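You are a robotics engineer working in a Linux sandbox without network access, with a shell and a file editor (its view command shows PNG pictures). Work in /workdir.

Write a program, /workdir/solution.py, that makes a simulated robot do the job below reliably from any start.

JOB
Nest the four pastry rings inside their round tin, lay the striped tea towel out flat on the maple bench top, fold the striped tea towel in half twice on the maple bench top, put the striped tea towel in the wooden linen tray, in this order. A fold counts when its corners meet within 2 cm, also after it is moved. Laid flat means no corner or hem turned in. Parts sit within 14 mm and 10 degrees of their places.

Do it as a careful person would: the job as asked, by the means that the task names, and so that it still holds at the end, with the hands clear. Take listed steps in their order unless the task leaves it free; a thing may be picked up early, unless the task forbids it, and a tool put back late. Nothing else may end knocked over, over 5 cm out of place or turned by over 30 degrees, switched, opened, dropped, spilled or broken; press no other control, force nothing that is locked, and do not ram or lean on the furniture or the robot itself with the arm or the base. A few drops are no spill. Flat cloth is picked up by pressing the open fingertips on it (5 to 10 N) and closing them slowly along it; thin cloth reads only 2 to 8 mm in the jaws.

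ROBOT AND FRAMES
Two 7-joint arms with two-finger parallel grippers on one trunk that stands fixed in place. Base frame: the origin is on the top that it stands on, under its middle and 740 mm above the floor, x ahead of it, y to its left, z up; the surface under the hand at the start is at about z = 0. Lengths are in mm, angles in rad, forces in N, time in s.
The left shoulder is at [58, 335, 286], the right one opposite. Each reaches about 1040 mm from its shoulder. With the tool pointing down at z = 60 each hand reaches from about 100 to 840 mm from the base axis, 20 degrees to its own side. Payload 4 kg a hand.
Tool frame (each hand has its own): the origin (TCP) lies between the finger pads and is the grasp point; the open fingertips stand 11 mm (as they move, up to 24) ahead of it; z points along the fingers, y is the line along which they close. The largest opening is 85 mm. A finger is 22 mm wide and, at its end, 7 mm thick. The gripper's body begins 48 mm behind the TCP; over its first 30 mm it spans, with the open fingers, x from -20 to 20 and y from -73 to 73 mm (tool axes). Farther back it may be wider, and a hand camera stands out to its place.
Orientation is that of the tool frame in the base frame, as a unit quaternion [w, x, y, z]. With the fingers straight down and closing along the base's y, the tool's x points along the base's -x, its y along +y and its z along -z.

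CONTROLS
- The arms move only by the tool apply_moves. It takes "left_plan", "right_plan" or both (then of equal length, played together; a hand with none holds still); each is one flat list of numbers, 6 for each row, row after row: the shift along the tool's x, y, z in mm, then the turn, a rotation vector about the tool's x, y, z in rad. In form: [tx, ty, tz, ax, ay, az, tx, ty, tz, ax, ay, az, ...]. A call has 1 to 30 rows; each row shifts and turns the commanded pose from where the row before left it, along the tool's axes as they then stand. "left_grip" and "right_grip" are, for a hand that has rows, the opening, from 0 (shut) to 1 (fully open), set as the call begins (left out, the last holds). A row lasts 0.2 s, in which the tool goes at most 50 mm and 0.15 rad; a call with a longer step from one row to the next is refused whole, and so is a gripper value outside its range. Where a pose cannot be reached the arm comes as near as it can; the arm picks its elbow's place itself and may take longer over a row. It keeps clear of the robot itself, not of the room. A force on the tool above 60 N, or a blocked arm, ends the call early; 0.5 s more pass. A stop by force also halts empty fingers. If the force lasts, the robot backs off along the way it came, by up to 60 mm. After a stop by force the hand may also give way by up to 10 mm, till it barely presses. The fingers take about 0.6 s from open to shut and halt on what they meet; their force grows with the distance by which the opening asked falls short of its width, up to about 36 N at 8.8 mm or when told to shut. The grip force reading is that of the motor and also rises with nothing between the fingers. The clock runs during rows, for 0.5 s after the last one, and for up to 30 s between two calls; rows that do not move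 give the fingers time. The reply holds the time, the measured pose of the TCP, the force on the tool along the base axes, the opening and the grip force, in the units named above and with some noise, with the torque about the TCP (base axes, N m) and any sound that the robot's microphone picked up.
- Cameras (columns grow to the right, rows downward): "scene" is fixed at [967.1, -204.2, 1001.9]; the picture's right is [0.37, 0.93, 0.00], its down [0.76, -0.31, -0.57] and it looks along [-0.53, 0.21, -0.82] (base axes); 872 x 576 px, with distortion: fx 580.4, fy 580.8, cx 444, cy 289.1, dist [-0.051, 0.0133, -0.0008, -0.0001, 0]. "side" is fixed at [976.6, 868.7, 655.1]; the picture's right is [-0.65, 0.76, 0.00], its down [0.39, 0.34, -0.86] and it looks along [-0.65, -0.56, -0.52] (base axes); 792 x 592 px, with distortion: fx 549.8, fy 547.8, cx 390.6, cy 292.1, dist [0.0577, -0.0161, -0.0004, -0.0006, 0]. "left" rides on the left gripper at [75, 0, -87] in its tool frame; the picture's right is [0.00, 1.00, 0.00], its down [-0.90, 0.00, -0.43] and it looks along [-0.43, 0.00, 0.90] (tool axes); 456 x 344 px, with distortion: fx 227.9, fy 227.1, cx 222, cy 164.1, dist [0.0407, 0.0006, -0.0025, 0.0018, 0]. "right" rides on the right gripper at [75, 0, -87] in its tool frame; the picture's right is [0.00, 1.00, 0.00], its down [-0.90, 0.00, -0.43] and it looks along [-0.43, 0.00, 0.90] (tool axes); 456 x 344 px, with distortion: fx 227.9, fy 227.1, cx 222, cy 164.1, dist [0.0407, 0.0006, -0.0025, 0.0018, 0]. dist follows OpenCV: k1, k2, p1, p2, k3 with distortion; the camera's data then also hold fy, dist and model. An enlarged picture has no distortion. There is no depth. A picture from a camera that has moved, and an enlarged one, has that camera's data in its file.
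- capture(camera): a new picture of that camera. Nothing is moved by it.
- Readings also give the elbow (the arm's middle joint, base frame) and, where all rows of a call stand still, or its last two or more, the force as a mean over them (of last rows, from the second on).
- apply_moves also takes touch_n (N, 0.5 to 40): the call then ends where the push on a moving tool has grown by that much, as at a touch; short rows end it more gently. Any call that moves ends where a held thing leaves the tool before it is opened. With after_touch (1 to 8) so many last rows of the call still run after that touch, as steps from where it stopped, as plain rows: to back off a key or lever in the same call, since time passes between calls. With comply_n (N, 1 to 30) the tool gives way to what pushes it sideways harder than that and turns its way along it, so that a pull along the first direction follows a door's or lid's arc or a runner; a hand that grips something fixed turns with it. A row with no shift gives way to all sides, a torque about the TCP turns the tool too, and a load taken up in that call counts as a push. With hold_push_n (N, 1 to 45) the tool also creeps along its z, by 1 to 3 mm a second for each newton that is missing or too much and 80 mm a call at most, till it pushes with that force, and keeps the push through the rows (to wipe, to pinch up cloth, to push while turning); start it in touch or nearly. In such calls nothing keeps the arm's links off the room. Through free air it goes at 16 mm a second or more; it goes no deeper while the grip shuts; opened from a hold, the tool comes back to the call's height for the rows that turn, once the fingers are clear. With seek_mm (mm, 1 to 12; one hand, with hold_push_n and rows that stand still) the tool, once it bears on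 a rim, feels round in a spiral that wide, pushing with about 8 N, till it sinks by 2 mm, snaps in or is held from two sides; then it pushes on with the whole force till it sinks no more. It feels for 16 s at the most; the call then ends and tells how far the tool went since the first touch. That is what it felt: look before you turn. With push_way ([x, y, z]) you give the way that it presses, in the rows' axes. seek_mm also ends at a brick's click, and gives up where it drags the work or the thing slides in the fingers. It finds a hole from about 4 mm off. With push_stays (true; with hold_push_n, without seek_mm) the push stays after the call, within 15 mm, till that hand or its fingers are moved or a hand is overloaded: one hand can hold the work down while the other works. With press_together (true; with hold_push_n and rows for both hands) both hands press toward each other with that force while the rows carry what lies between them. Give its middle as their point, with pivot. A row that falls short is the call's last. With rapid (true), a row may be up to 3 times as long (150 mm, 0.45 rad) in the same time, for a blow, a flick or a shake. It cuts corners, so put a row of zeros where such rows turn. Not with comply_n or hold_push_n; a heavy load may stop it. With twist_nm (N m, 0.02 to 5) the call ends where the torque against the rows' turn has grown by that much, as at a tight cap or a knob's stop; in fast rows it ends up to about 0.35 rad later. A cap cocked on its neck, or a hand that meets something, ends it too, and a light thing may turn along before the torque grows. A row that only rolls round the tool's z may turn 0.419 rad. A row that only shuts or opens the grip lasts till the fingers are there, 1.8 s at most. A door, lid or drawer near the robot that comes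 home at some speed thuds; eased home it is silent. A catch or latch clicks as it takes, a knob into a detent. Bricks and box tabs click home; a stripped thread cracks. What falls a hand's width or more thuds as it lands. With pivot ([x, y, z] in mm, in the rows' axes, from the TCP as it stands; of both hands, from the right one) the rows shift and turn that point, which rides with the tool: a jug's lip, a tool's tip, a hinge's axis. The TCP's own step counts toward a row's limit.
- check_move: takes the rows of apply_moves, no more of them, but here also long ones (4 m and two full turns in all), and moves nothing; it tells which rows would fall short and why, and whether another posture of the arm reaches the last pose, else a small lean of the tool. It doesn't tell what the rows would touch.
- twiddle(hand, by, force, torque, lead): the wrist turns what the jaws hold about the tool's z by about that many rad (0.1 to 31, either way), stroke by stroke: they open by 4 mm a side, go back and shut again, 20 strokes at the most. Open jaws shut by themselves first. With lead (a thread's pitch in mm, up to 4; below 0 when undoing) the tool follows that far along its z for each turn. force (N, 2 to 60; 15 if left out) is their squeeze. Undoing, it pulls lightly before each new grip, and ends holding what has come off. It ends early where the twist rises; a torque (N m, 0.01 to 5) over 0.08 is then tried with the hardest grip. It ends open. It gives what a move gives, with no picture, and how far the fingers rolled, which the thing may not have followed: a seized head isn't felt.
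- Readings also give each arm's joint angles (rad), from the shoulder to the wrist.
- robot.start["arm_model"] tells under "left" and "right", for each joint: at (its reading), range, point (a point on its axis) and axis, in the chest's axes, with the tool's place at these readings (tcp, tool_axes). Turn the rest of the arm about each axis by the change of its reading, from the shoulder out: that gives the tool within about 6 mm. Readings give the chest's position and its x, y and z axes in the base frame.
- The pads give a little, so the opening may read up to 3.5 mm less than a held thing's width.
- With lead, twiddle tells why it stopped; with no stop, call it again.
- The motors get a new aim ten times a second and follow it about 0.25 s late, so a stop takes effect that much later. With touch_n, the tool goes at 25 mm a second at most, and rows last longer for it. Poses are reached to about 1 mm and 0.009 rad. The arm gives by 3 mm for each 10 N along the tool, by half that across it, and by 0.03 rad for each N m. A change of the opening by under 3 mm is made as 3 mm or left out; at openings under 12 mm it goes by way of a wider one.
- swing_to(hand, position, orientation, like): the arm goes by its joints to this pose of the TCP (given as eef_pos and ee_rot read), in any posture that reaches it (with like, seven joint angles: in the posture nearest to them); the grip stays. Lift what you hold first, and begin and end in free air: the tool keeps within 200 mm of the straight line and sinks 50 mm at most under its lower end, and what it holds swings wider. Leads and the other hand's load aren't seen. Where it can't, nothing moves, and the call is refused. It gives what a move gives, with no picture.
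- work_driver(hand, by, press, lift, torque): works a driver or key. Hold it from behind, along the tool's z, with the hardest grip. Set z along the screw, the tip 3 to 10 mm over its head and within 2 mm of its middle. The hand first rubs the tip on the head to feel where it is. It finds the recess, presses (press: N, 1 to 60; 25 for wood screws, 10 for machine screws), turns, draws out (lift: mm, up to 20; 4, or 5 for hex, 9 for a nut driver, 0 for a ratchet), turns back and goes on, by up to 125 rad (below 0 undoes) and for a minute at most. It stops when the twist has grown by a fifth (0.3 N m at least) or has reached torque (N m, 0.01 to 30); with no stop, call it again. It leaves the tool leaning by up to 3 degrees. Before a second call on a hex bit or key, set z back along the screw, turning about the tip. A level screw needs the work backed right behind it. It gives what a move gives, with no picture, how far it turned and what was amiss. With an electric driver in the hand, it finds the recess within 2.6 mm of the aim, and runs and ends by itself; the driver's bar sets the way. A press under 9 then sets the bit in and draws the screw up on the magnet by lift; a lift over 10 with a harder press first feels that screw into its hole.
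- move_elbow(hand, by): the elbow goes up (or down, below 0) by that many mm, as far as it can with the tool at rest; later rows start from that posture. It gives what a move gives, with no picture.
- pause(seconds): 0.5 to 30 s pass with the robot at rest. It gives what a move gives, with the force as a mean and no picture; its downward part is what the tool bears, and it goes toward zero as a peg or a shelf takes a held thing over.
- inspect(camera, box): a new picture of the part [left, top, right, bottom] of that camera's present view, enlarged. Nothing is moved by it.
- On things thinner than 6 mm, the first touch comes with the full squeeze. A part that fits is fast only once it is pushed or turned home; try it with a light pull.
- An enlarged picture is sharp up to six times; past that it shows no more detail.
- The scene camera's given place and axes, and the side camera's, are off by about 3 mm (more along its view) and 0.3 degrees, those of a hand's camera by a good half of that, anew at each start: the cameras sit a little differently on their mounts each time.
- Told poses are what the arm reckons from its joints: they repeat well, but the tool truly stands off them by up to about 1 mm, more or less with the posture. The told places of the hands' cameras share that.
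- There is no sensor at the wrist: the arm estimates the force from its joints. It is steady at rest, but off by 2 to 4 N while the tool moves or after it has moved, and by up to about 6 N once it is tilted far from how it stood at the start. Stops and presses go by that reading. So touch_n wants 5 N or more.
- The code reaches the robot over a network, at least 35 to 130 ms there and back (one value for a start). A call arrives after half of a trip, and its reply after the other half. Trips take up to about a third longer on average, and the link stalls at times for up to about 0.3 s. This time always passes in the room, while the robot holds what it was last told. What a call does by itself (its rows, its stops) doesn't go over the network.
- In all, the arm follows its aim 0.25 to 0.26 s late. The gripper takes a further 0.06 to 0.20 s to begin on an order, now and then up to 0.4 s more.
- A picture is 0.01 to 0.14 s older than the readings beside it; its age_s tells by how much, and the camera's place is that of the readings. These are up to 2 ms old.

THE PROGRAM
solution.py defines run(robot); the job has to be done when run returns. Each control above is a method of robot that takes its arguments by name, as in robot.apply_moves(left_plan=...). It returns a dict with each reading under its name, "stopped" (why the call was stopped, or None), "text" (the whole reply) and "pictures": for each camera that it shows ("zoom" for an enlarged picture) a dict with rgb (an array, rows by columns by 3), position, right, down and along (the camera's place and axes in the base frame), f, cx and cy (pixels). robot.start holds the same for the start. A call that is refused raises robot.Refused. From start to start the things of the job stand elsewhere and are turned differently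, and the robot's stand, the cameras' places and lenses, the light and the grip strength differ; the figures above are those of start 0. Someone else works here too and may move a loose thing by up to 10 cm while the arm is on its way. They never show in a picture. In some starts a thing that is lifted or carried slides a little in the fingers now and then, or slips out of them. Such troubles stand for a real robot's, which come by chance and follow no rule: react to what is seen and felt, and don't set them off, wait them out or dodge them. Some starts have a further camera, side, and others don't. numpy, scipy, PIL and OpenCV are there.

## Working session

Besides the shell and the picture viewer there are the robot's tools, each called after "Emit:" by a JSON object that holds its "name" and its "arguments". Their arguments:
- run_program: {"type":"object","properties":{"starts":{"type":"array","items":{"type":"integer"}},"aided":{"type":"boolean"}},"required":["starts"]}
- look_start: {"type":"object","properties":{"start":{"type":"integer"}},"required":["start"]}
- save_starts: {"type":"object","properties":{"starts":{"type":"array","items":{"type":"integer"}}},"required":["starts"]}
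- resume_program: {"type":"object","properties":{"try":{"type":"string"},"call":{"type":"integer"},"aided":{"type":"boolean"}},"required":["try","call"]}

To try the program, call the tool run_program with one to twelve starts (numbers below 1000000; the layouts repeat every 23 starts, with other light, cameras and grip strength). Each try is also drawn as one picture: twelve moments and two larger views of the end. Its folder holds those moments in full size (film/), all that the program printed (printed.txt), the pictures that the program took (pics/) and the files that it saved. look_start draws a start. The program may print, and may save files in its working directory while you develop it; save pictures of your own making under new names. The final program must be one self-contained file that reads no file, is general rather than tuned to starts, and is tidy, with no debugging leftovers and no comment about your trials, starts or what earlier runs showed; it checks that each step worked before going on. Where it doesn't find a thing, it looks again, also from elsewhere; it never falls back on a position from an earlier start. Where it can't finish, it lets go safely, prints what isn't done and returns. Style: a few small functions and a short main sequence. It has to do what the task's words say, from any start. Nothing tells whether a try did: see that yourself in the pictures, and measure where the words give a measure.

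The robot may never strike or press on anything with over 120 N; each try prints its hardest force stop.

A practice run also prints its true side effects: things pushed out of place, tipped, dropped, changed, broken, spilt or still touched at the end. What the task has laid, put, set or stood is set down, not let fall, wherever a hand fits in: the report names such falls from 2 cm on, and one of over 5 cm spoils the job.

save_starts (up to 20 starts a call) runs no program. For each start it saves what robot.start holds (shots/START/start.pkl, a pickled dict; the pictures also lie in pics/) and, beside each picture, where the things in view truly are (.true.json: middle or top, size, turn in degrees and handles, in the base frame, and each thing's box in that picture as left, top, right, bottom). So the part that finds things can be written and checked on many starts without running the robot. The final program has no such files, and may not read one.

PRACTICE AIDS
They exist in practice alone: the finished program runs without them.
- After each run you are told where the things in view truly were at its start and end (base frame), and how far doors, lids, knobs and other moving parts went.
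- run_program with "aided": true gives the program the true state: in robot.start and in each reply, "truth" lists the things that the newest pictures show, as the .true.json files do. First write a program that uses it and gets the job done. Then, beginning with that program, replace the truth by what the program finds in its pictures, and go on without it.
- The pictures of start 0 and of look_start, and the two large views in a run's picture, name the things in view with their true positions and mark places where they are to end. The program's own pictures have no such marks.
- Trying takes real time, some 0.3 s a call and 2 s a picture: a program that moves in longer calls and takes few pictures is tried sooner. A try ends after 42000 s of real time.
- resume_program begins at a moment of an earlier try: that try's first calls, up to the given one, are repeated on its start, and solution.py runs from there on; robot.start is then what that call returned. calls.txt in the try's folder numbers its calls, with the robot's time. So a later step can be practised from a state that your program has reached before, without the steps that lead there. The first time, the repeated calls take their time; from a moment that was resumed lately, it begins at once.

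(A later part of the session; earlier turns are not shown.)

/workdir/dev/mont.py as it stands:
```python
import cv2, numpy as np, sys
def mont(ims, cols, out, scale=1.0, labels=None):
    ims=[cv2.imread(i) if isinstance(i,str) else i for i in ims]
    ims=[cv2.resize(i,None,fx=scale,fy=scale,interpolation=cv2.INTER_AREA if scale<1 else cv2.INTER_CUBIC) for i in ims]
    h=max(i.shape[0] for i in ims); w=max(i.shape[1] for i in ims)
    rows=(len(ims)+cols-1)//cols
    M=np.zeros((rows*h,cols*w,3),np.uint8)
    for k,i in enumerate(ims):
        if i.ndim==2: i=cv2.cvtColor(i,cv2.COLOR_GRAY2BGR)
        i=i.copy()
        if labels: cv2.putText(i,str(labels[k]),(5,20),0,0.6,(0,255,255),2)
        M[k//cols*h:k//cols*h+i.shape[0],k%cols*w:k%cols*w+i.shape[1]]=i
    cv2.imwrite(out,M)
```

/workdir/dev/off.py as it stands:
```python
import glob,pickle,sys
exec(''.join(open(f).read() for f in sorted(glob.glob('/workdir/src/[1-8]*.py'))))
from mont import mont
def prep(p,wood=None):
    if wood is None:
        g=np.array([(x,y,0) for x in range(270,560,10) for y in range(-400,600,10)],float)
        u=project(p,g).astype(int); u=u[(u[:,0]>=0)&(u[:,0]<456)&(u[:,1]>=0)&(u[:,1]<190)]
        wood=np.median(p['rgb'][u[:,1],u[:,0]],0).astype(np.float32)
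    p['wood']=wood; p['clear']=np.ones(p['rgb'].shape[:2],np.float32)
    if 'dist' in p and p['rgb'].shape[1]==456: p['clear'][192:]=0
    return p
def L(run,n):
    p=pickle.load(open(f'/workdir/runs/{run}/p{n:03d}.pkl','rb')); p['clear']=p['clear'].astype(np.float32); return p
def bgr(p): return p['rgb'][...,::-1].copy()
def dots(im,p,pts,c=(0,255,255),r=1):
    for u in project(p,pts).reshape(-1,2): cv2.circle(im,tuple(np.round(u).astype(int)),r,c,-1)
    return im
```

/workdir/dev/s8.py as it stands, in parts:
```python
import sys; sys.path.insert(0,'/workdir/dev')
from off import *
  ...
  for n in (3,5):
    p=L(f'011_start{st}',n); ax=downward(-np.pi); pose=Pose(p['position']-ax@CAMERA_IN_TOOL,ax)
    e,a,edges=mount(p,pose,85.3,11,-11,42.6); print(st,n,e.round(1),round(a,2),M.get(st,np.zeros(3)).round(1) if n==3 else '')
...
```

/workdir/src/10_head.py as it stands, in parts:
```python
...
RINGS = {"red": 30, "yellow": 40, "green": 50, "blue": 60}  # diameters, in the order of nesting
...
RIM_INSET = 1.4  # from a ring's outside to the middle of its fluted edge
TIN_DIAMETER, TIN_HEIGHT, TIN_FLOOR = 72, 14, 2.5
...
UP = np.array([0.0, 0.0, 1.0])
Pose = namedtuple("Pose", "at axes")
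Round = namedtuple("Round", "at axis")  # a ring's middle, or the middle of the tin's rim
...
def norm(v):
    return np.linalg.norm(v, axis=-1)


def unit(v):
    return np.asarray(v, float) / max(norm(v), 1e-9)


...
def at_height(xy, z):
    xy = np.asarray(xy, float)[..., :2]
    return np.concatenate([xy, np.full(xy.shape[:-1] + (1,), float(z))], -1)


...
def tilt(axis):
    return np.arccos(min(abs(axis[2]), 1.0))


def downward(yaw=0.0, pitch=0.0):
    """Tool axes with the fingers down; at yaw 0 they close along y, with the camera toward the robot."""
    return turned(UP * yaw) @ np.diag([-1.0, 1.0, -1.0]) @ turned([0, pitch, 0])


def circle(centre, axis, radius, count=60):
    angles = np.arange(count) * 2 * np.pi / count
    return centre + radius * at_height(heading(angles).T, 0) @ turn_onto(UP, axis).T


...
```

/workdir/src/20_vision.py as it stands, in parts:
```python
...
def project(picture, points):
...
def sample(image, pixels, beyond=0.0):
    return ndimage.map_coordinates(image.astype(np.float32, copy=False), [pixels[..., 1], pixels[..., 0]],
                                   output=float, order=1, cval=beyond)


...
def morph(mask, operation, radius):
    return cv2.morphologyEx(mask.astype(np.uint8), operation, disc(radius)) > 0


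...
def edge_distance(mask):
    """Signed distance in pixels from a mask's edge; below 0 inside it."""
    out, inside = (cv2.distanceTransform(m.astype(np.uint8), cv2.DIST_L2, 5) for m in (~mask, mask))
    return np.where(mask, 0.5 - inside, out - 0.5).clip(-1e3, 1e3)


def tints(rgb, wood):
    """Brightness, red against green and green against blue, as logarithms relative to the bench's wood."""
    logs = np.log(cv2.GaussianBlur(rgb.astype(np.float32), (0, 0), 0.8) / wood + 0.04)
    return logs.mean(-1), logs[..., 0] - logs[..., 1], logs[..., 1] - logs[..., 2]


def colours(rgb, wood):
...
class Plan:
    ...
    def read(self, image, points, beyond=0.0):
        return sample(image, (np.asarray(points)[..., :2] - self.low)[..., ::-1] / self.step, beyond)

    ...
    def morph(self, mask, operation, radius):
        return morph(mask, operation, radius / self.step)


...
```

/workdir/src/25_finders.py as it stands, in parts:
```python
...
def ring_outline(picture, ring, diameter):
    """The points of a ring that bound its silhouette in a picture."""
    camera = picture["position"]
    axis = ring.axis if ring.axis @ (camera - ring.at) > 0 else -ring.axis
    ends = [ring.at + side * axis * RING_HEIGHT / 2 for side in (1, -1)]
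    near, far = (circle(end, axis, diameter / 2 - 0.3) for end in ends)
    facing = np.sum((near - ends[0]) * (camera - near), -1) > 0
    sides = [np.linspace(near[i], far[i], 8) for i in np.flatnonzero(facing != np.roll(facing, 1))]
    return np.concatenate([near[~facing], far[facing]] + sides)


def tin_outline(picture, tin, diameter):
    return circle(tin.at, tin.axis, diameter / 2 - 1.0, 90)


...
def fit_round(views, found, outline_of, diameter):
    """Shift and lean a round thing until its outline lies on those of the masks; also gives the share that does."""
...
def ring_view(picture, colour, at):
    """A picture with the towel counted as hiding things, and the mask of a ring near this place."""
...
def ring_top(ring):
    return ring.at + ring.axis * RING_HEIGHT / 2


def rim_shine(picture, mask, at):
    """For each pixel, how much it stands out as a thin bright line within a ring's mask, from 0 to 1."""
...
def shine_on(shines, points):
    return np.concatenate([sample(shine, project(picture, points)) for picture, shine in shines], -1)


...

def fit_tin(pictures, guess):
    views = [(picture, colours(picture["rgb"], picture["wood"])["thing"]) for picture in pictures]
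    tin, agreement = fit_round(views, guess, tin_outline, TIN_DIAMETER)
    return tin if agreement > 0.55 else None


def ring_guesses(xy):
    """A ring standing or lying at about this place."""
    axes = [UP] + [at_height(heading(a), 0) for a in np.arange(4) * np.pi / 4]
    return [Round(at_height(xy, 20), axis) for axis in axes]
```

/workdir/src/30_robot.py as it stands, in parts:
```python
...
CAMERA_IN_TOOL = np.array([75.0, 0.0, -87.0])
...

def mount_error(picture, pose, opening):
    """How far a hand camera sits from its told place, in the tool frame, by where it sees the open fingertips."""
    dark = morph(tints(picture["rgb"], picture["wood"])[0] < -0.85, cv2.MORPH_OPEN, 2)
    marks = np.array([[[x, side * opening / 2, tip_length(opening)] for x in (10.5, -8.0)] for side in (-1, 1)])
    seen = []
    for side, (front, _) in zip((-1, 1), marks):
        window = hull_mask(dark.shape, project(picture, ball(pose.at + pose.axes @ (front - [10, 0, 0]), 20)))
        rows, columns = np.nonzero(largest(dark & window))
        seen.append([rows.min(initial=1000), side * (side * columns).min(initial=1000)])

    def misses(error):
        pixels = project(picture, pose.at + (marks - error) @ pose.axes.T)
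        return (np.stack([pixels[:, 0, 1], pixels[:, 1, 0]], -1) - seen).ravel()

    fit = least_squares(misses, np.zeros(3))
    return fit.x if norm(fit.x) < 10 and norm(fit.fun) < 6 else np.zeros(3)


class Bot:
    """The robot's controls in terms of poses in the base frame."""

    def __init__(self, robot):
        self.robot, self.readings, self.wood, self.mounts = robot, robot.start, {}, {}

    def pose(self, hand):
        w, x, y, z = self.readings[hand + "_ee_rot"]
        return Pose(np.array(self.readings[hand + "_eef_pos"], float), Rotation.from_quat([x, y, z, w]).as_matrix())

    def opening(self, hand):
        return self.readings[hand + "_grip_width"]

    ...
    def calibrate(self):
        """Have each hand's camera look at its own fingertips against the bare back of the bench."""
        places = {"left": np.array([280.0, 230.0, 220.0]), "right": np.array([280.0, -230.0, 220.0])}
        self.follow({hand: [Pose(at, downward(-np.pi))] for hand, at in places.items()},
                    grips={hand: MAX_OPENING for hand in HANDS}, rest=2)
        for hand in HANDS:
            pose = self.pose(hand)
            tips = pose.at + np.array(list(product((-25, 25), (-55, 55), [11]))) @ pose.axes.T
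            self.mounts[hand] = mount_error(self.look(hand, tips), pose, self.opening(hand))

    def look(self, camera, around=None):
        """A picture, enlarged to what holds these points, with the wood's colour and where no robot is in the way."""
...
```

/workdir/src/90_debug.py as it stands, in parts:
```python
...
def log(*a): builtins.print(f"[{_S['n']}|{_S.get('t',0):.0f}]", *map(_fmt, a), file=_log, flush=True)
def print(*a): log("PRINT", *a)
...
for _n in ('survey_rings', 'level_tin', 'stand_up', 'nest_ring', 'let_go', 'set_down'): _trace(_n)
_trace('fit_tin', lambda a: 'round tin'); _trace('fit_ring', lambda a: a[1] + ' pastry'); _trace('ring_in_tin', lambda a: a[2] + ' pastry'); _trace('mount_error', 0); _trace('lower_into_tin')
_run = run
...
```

View /workdir/v/a.png

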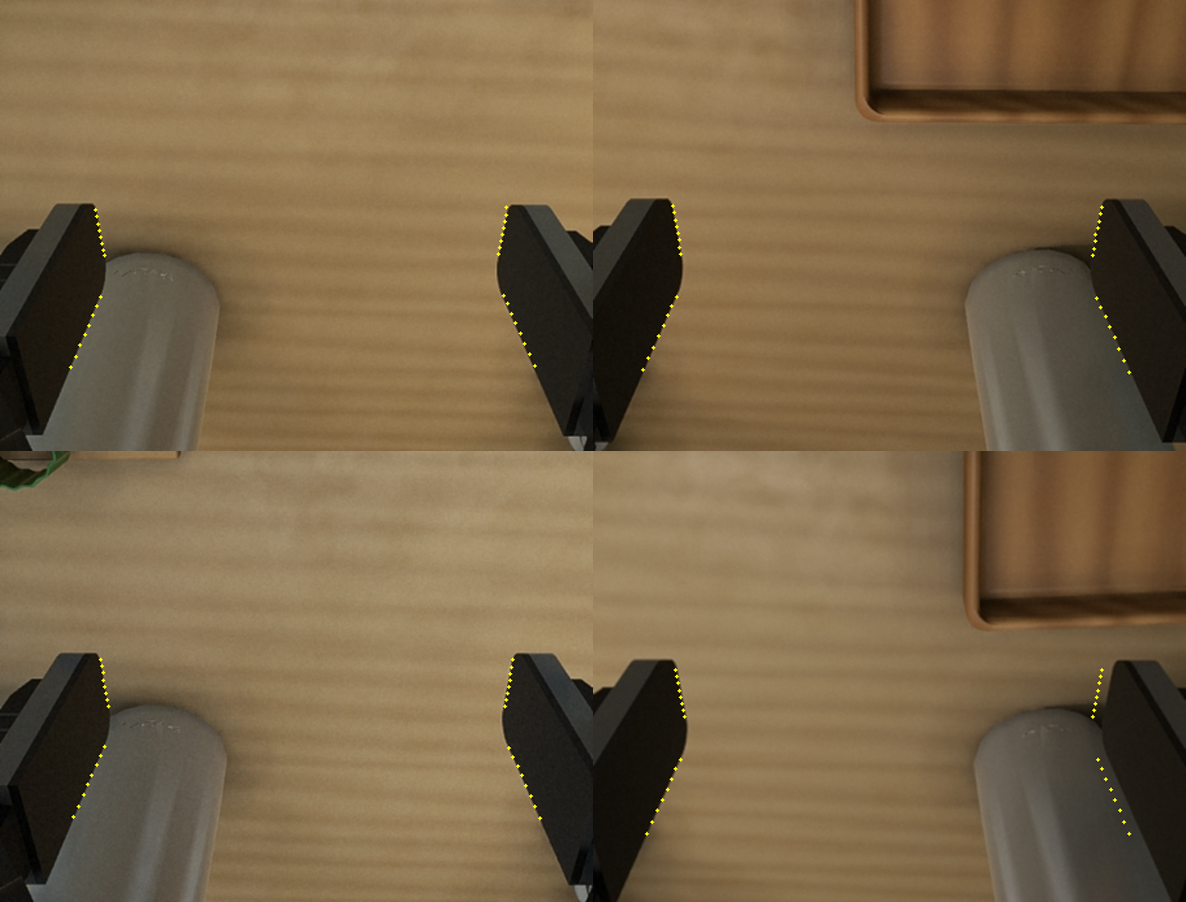

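```bash
cd /workdir; python3 - <<'E'
s=open('src/30_robot.py').read()
a=s.index('def mount_error'); b=s.index('class Bot')
s=s[:a]+'''def mount_error(picture, pose):
    """How far a hand camera sits from its told place, in the tool frame, by where it sees the open fingers' edges."""
    field = edge_distance(morph(tints(picture["rgb"], picture["wood"])[0] < -0.85, cv2.MORPH_OPEN, 2))
    edges = np.concatenate([np.linspace([7.5, 42.6, 11], [-4.5, 42.6, 11], 8),
                            np.linspace([-10.5, 42.6, 5], [-10.5, 42.6, -13], 8)])
    edges, error = np.concatenate([edges, edges * [1, -1, 1]]), np.zeros(3)
    for softness in (7, 1):
        fit = least_squares(lambda e: sample(field, project(picture, pose.at + (edges - e) @ pose.axes.T), 30),
                            error, loss="cauchy", f_scale=softness)
        error = fit.x
    return error if np.mean(np.abs(fit.fun) < 1.5) > 0.8 else np.zeros(3)


'''+s[b:]
s=s.replace("mount_error(self.look(hand, tips), pose, self.opening(hand))","mount_error(self.look(hand, tips), pose)")
s=s.replace('{"left": np.array([280.0, 230.0, 220.0]), "right": np.array([280.0, -230.0, 220.0])}','{"left": np.array([280.0, 330.0, 220.0]), "right": np.array([240.0, -140.0, 200.0])}')
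open('src/30_robot.py','w').write(s)
s=open('src/25_finders.py').read()
a=s.index('def fit_tin'); b=s.index('def ring_guesses')
s=s[:a]+'''def tin_view(picture):
    """A picture with the rings counted as hiding things, and the mask of what may be the tin."""
    masks = colours(picture["rgb"], picture["wood"])
    rings = masks["red"] | masks["yellow"] | masks["green"] | (tints(picture["rgb"], picture["wood"])[2] < -0.8)
    rings = morph(morph(rings, cv2.MORPH_OPEN, 1), cv2.MORPH_DILATE, 4)
    return dict(picture, clear=picture["clear"] * ~rings), masks["thing"] & ~rings


def fit_tin(pictures, guess):
    tin, agreement = fit_round([tin_view(picture) for picture in pictures], guess, tin_outline, TIN_DIAMETER)
    return tin if agreement > 0.55 else None


'''+s[b:]
open('src/25_finders.py','w').write(s)
E
cat > dev/s9.py <<'E'
import sys,re,os; sys.path.insert(0,'/workdir/dev')
from off import *
def toolaxes(p):
    y=np.array(p['right']); z=-UP; y=unit(y-(y@z)*z); return np.stack([np.cross(y,z),y,z],1)
def tr(p,n):
    o=[o for o in p['truth'] if n in o['name'] and 'centre' in o]; return o[0] if o else None
ims=[]
for st in (5,6,7,14,15,16):
    run=f'011_start{st}'; log=open(f'/workdir/runs/{run}/log.txt').read()
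    old=np.array(eval(re.search(r'mount_error (\[.*?\])',log).group(1)))
    p=L(run,3); ax=downward(-np.pi); new=mount_error(p,Pose(p['position']-ax@CAMERA_IN_TOOL,ax))
    def G(n):
        p=L(run,n); p['position']=p['position']+toolaxes(p)@(new-old); return p
    ex=lambda n: os.path.exists(f'/workdir/runs/{run}/p{n:03d}.pkl')
    seen=set()
    for m in re.finditer(r'\[(\d+)\|\d+\] < fit_tin',log):
        n=int(m.group(1)); two=ex(n-2) and not ex(n+1) and abs(L(run,n-2)['position'][2]-247)<9
        ps=[G(n-2),G(n)] if two else [G(n)]
        t=tr(ps[-1],'round tin'); T=np.array(t['centre'])+[0,0,7]
        ins=[c for c in RINGS if tr(ps[-1],c+' pastry') and norm(np.array(tr(ps[-1],c+' pastry')['centre'][:2])-T[:2])<20]
        key=(two,len(ins),t['tilt'])
        if key in seen: continue
        seen.add(key)
        views=[tin_view(p) for p in ps]
        r,a=fit_round(views,Round(T+[2,-2,-2],UP),tin_outline,72)
        s=f"{st} {n} {'two' if two else 'one'} e{np.round(r.at-T,1)} t{np.degrees(tilt(r.axis)):.0f}/{t['tilt']} a{a:.2f} in{len(ins)}"
        for c in RINGS:
            top=r.at+16.5*UP
            shines=[rim_shine(p,colours(p['rgb'],p['wood'])[c],top) for p in ps]
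            span=np.arange(-1,1.01,0.025)*(72-RINGS[c])/2; tops=top+at_height(np.array(list(product(span,span))),0)
            sh=shine_on(shines,tops[:,None]+circle(0*UP,UP,RINGS[c]/2-RIM_INSET)); b=np.argmax(np.sqrt(sh+.1).mean(-1))
            s+=f" | {c[0]} {np.mean(sh[b]>0.12):.2f} {np.median(sh[b]):.2f}"+(f" {np.round(tops[b][:2]-tr(ps[-1],c+' pastry')['centre'][:2],1)}" if c in ins else '')
        print(s)
        if len(ins)>1 or tilt(r.axis)>0.06 and two:
            for p,mk in views:
                im=bgr(p); im[np.abs(edge_distance(mk))<.8]=(255,0,255); ims.append(dots(im,p,tin_outline(p,r,72)))
mont(ims[:20],5,'/workdir/v/a.png',0.7)
E
python3 dev/s9.py
```

```text
5 13 two e[-0.8  0.1 -1.3] t0/0 a0.98 in0 | r 0.00 0.00 | y 0.00 0.00 | g 0.00 0.00 | b 0.00 0.00
5 23 one e[-0.1  0.  -0.8] t3/0 a0.99 in0 | r 0.00 0.00 | y 0.00 0.00 | g 0.00 0.00 | b 0.00 0.00
5 39 two e[-1.3  0.2 -0.3] t4/0 a0.89 in1 | r 1.00 0.56 [-0.1  0.8] | y 0.00 0.00 | g 0.00 0.00 | b 0.00 0.00
5 118 two e[-0.7  1.1 -0.7] t13/13 a0.96 in0 | r 0.23 0.00 | y 0.00 0.00 | g 0.00 0.00 | b 0.00 0.00
5 134 two e[-0.9  0.7 -2.1] t10/11 a0.92 in0 | r 0.21 0.00 | y 0.00 0.00 | g 0.00 0.00 | b 0.00 0.00
6 13 two e[ 0.6 -0.2  0.1] t1/0 a0.98 in0 | r 0.00 0.00 | y 0.00 0.00 | g 0.00 0.00 | b 0.00 0.00
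6 39 one e[ 1.2 -0.2  0.8] t8/0 a0.99 in0 | r 0.00 0.00 | y 0.00 0.00 | g 0.00 0.00 | b 0.00 0.00
6 55 two e[ 0.1 -0.2  0.3] t3/0 a0.93 in1 | r 1.00 0.51 [ 1.4 -0.2] | y 0.00 0.00 | g 0.00 0.00 | b 0.00 0.00
7 13 two e[-0.4 -0.4 -1.9] t1/0 a0.98 in0 | r 0.00 0.00 | y 0.00 0.00 | g 0.00 0.00 | b 0.00 0.00
7 46 one e[-0.3  0.2 -1. ] t3/0 a0.99 in0 | r 0.00 0.00 | y 0.00 0.00 | g 0.00 0.00 | b 0.00 0.00
7 62 two e[-1.5 -0.8 -2. ] t5/0 a0.88 in1 | r 1.00 0.57 [-0.7  0.7] | y 0.00 0.00 | g 0.00 0.00 | b 0.00 0.00
14 13 two e[ 0.4  0.8 -0.7] t1/0 a0.98 in0 | r 0.00 0.00 | y 0.00 0.00 | g 0.00 0.00 | b 0.00 0.00
14 23 one e[ 1.5  0.5 -0.2] t7/0 a0.99 in0 | r 0.00 0.00 | y 0.00 0.00 | g 0.00 0.00 | b 0.00 0.00
14 49 two e[-0.7  0.5 -1. ] t4/0 a0.81 in1 | r 1.00 0.61 [0.9 1.6] | y 0.00 0.00 | g 0.00 0.00 | b 0.00 0.00
14 59 one e[ 1.8 -1.6  0.8] t17/0 a0.89 in1 | r 1.00 0.60 [0.8 1.1] | y 0.00 0.00 | g 0.00 0.00 | b 0.00 0.00
14 75 two e[-0.4 -1.3 -6.5] t13/0 a0.73 in2 | r 0.99 0.64 [0.  0.7] | y 0.91 0.63 [0.2 0.5] | g 0.00 0.00 | b 0.00 0.00
14 85 one e[ 3.5 -3.5  0.2] t23/0 a0.84 in2 | r 1.00 0.70 [0.3 1.1] | y 1.00 0.64 [0.5 0.7] | g 0.00 0.00 | b 0.00 0.00
14 101 two e[-0.2  0.6 -0.3] t3/0 a0.97 in3 | r 1.00 0.70 [0.8 1. ] | y 1.00 0.79 [0.2 1.4] | g 1.00 0.72 [1.  1.2] | b 0.00 0.00
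14 111 one e[ 1.1 -1.9 -0.8] t12/0 a1.00 in3 | r 1.00 0.69 [0.5 1.2] | y 1.00 0.79 [-0.1  1.3] | g 1.00 0.73 [0.7 0.9] | b 0.00 0.00
14 176 one e[ 2.6 -0.7 -8.9] t8/14 a1.00 in3 | r 0.30 0.00 [ 5.3 -0.1] | y 0.37 0.00 [5.  0.9] | g 0.38 0.00 [-16.5   4.7] | b 0.00 0.00
14 186 two e[ 2.3  1.  -1.5] t17/14 a0.99 in3 | r 1.00 0.69 [3.4 0.6] | y 1.00 0.74 [3.5 1. ] | g 0.98 0.63 [2.7 0.9] | b 0.00 0.00
15 13 two e[2.3 1.9 0.5] t16/16 a0.98 in0 | r 0.00 0.00 | y 0.00 0.00 | g 0.00 0.00 | b 0.00 0.00
15 33 two e[ 2.2 -0.2 -0.4] t1/0 a0.98 in0 | r 0.00 0.00 | y 0.00 0.00 | g 0.00 0.00 | b 0.00 0.00
15 43 one e[ 2.3 -0.4 -0.3] t2/0 a0.99 in0 | r 0.00 0.00 | y 0.00 0.00 | g 0.00 0.00 | b 0.00 0.00
15 58 two e[ 1.3 -1.1 -1.2] t5/0 a0.87 in1 | r 1.00 0.61 [1.5 0.7] | y 0.00 0.00 | g 0.00 0.00 | b 0.00 0.00
15 81 one e[ 2.5 -1.7 -0. ] t9/0 a0.89 in1 | r 1.00 0.67 [1.2 0.1] | y 0.00 0.00 | g 0.00 0.00 | b 0.00 0.00
16 13 two e[-0.6 -0.2 -0.8] t2/0 a0.97 in0 | r 0.00 0.00 | y 0.00 0.00 | g 0.00 0.00 | b 0.00 0.00
16 23 one e[ 0.1 -1.1 -0.6] t5/0 a0.99 in0 | r 0.00 0.00 | y 0.00 0.00 | g 0.00 0.00 | b 0.00 0.00
16 39 two e[-0.8 -0.8 -0.8] t5/0 a0.85 in1 | r 1.00 0.54 [-0.2 -0.2] | y 0.00 0.00 | g 0.00 0.00 | b 0.00 0.00
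```

View /workdir/v/a.png

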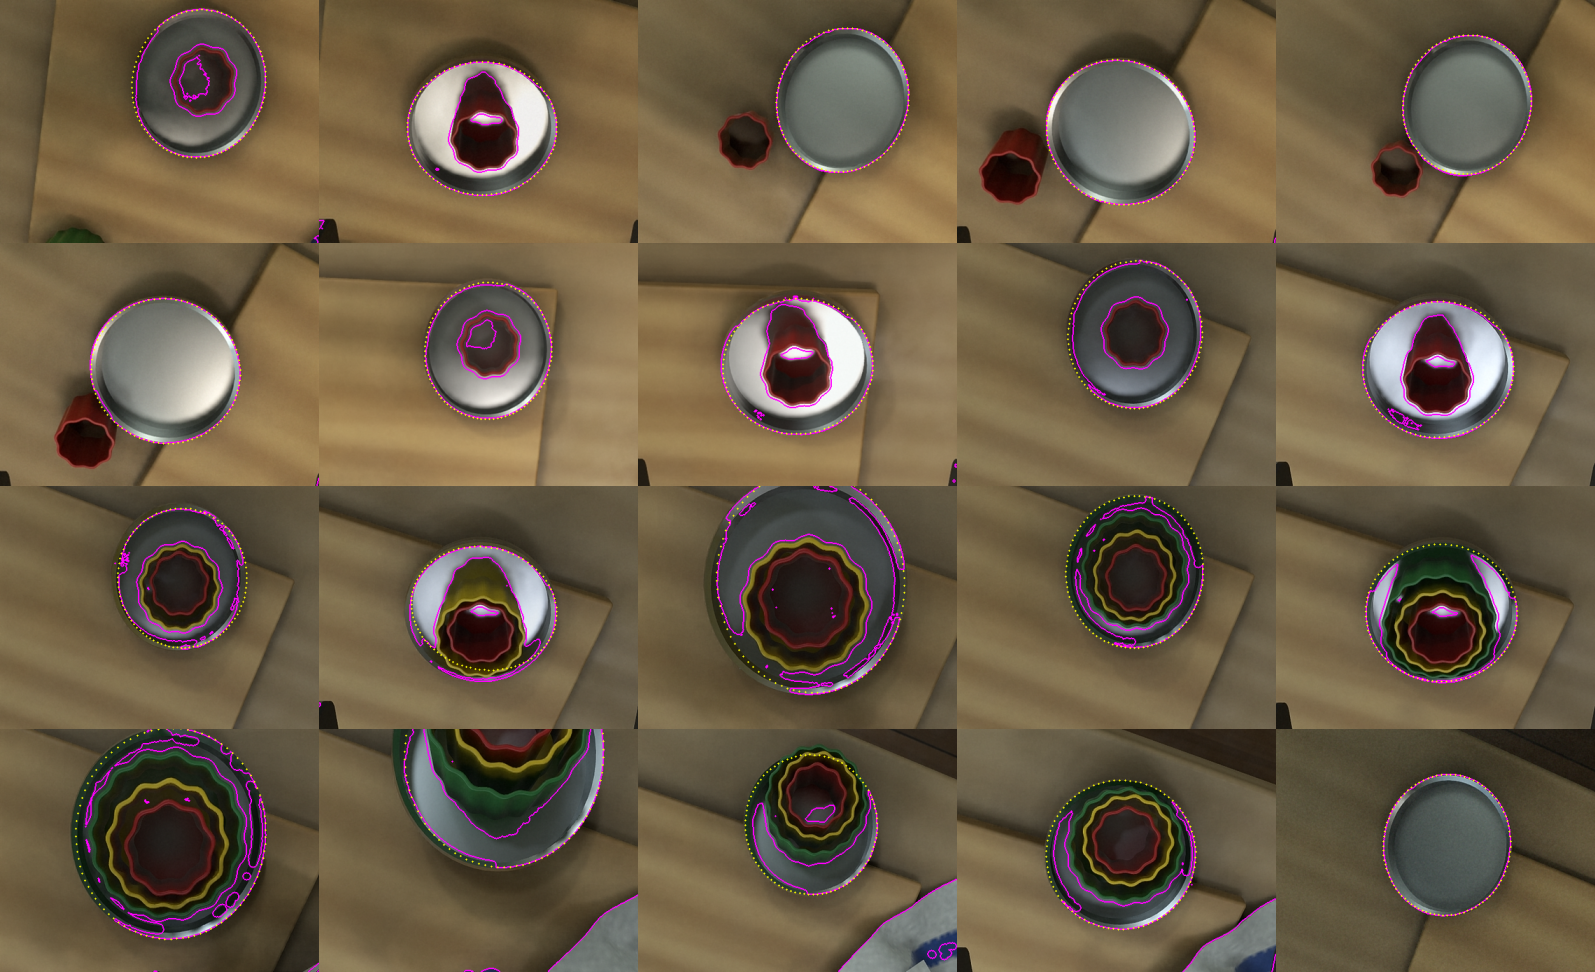

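```bash
cd /workdir; python3 - <<'E'
s=open('src/25_finders.py').read()
a=s.index('def tin_view'); b=s.index('def ring_guesses')
s=s[:a]+'''def fit_tin(pictures, guess):
    """The empty tin, level or not."""
    views = [(picture, colours(picture["rgb"], picture["wood"])["thing"]) for picture in pictures]
    tin, agreement = fit_round(views, guess, tin_outline, TIN_DIAMETER)
    return tin if agreement > 0.6 else None


def level_tin_near(picture, near):
    """A level tin by the step in colour at its outer edge, which shows also where it mirrors the rings."""
    layers = tints(picture["rgb"], picture["wood"])
    for reach in (12, 1.5):
        span = np.linspace(-reach, reach, 25)
        middles = near + at_height(np.array(list(product(span, span))), 0)
        inside, outside = (project(picture, middles[:, None] + circle(0 * UP, UP, TIN_DIAMETER / 2 + grow))
                           for grow in (-1.7, 0.3))
        step = sum(np.abs(sample(layer, inside) - sample(layer, outside)) for layer in layers)
        wood = np.abs(sample(layers[1], outside)) + np.abs(sample(layers[2], outside)) < 0.3
        score = (np.minimum(step, 0.4) / 0.4 * wood).mean(-1)
        near = middles[np.argmax(score)]
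    return Round(near, UP) if score.max() > 0.5 else None


'''+s[b:]
open('src/25_finders.py','w').write(s)
E
cat > dev/s9.py <<'E'
import sys,re,os; sys.path.insert(0,'/workdir/dev')
from off import *
import off
def toolaxes(p):
    y=np.array(p['right']); z=-UP; y=unit(y-(y@z)*z); return np.stack([np.cross(y,z),y,z],1)
def tr(p,n):
    o=[o for o in p['truth'] if n in o['name'] and 'centre' in o]; return o[0] if o else None
src=open('/workdir/src/25_finders.py').read()
exec(src[src.index('def level_tin_near'):src.index('def ring_guesses')].replace('if score.max() > 0.5 else None',', score.max()'))
ims=[]
for st in (5,6,7,14,15,16):
    run=f'011_start{st}'; log=open(f'/workdir/runs/{run}/log.txt').read()
    old=np.array(eval(re.search(r'mount_error (\[.*?\])',log).group(1)))
    p=L(run,3); ax=downward(-np.pi); new=mount_error(p,Pose(p['position']-ax@CAMERA_IN_TOOL,ax))
    def G(n):
        p=L(run,n); p['position']=p['position']+toolaxes(p)@(new-old); return p
    ex=lambda n: os.path.exists(f'/workdir/runs/{run}/p{n:03d}.pkl')
    seen=set()
    for m in re.finditer(r'\[(\d+)\|\d+\] < fit_tin',log):
        n=int(m.group(1)); two=ex(n-2) and not ex(n+1) and abs(L(run,n-2)['position'][2]-247)<9
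        p=G(n-2) if two else G(n)
        t=tr(p,'round tin'); T=np.array(t['centre'])+[0,0,7]
        ins=[c for c in RINGS if tr(p,c+' pastry') and norm(np.array(tr(p,c+' pastry')['centre'][:2])-T[:2])<20]
        key=(two,len(ins),t['tilt'])
        if key in seen or t['tilt']: continue
        seen.add(key)
        r,a=level_tin_near(p,T+[4,-3,0]); print(st,n,two,len(ins),np.round((r.at-T)@toolaxes(p),1)[:2],round(a,2),round(level_tin_near(p,T+[24,-23,0])[1],2),end=' ')
        if not two and ex(n+1):
            p=G(n+1); c=list(RINGS)[len(ins)]; t=tr(p,c+' pastry'); T=np.array(t['centre'],float)
            print(c,t['tilt'],end=' ')
            for ins_ in (0.0,0.3,0.6,0.9):
                r,a=fit_round([ring_view(p,c,T)],Round(T+[1,1,-1],UP),lambda p,r,d:ring_outline(p,r,d+0.6-2*ins_),RINGS[c])
                print(np.round((ring_top(r)-T-14*UP)@toolaxes(p),1),f"t{np.degrees(tilt(r.axis)):.0f}",end=' ')
            im=bgr(p); im[np.abs(edge_distance(ring_view(p,c,T)[1]))<.8]=(255,0,255); im[p['clear']<.5]//=2; ims.append(dots(im,p,ring_outline(p,Round(T,UP),RINGS[c])))
        print()
mont(ims[:20],5,'/workdir/v/a.png',0.8)
E
python3 dev/s9.py
```

```text
5 13 True 0 [-1. -0.] 1.0 0.27 
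5 23 False 0 [-1.  -0.1] 1.0 0.19 red 0 [1.6 0.1 1.4] t8 [ 4.7  1.  -1.6] t11 [ 6.7  0.9 -3.9] t12 [ 8.6  0.8 -6.1] t13 
5 39 True 1 [-0.9 -0.5] 1.0 0.23 
6 13 True 0 [1.1 0.3] 1.0 0.24 
6 39 False 0 [-0.6 -0.2] 0.97 0.19 red 0 [ 2.  -0.2  1.3] t7 [-0.2  0.4  2. ] t2 [1.  0.3 0.4] t2 [ 0.8  0.7 -0.3] t2 
6 55 True 1 [ 0.4 -0.2] 1.0 0.27 
7 13 True 0 [-0.5  0.2] 1.0 0.16 
7 46 False 0 [-0.9  0.2] 0.97 0.12 red 1 [1.8 0.1 1.7] t9 [2.3 0.1 0.6] t8 [1.2 0.4 0.6] t5 [-0.1  0.5  0.7] t2 
7 62 True 1 [-0.4 -0. ] 1.0 0.16 
14 13 True 0 [ 0.4 -0.8] 1.0 0.21 
14 23 False 0 [ 0.2 -0.7] 1.0 0.23 red 0 [ 6.8 -0.  -2.8] t14 [ 9.3  0.  -5.6] t15 [11.7  0.  -8.4] t17 [-2.1  1.1  1.3] t7 
14 49 True 1 [ 0.3 -1.3] 0.99 0.27 
14 59 False 1 [-0.2 -1. ] 1.0 0.21 yellow 0 [-0.7  2.2  2.8] t7 [-1.5  0.   1.7] t5 [11.6 -0.4 -5.2] t19 [ 0.7  2.4 -0.6] t8 
14 75 True 2 [ 0.6 -0.5] 0.91 0.3 
14 85 False 2 [-0.4 -0.1] 0.86 0.29 green 0 [-0.8  2.4  2.4] t6 [-0.   3.5  1.3] t9 [ 8.1 -0.5 -0.9] t17 [ 5.7  1.7 -0.9] t11 
14 101 True 3 [ 0.3 -0.9] 1.0 0.28 
14 111 False 3 [0.1 0. ] 0.97 0.25 blue 1 [ 32.    7.9 -20.7] t16 [ 20.1   4.5 -19.3] t6 [ 34.   10.9 -21.4] t20 [ 31.6  11.  -22.9] t16 
15 33 True 0 [1.7 0.9] 0.99 0.31 
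15 43 False 0 [1.1 0.8] 0.97 0.21 red 1 [-0.6  0.8  3.7] t2 [2.8 0.1 0.6] t6 [-0.4  0.4  2. ] t1 [-2.9  1.3  2.5] t9 
15 58 True 1 [1.6 0.7] 0.99 0.36 
15 81 False 1 [1.1 1. ] 0.92 0.24 
16 13 True 0 [-0.5  0.1] 0.98 0.25 
16 23 False 0 [-0.7  0.1] 0.86 0.19 red 0 [ 4.8  0.7 -0.9] t13 [ 3.8  0.3 -0.8] t10 [ 8.5  0.6 -5.5] t15 [11.2  0.2 -8.6] t17 
16 39 True 1 [0.1 0.5] 0.84 0.22 
```

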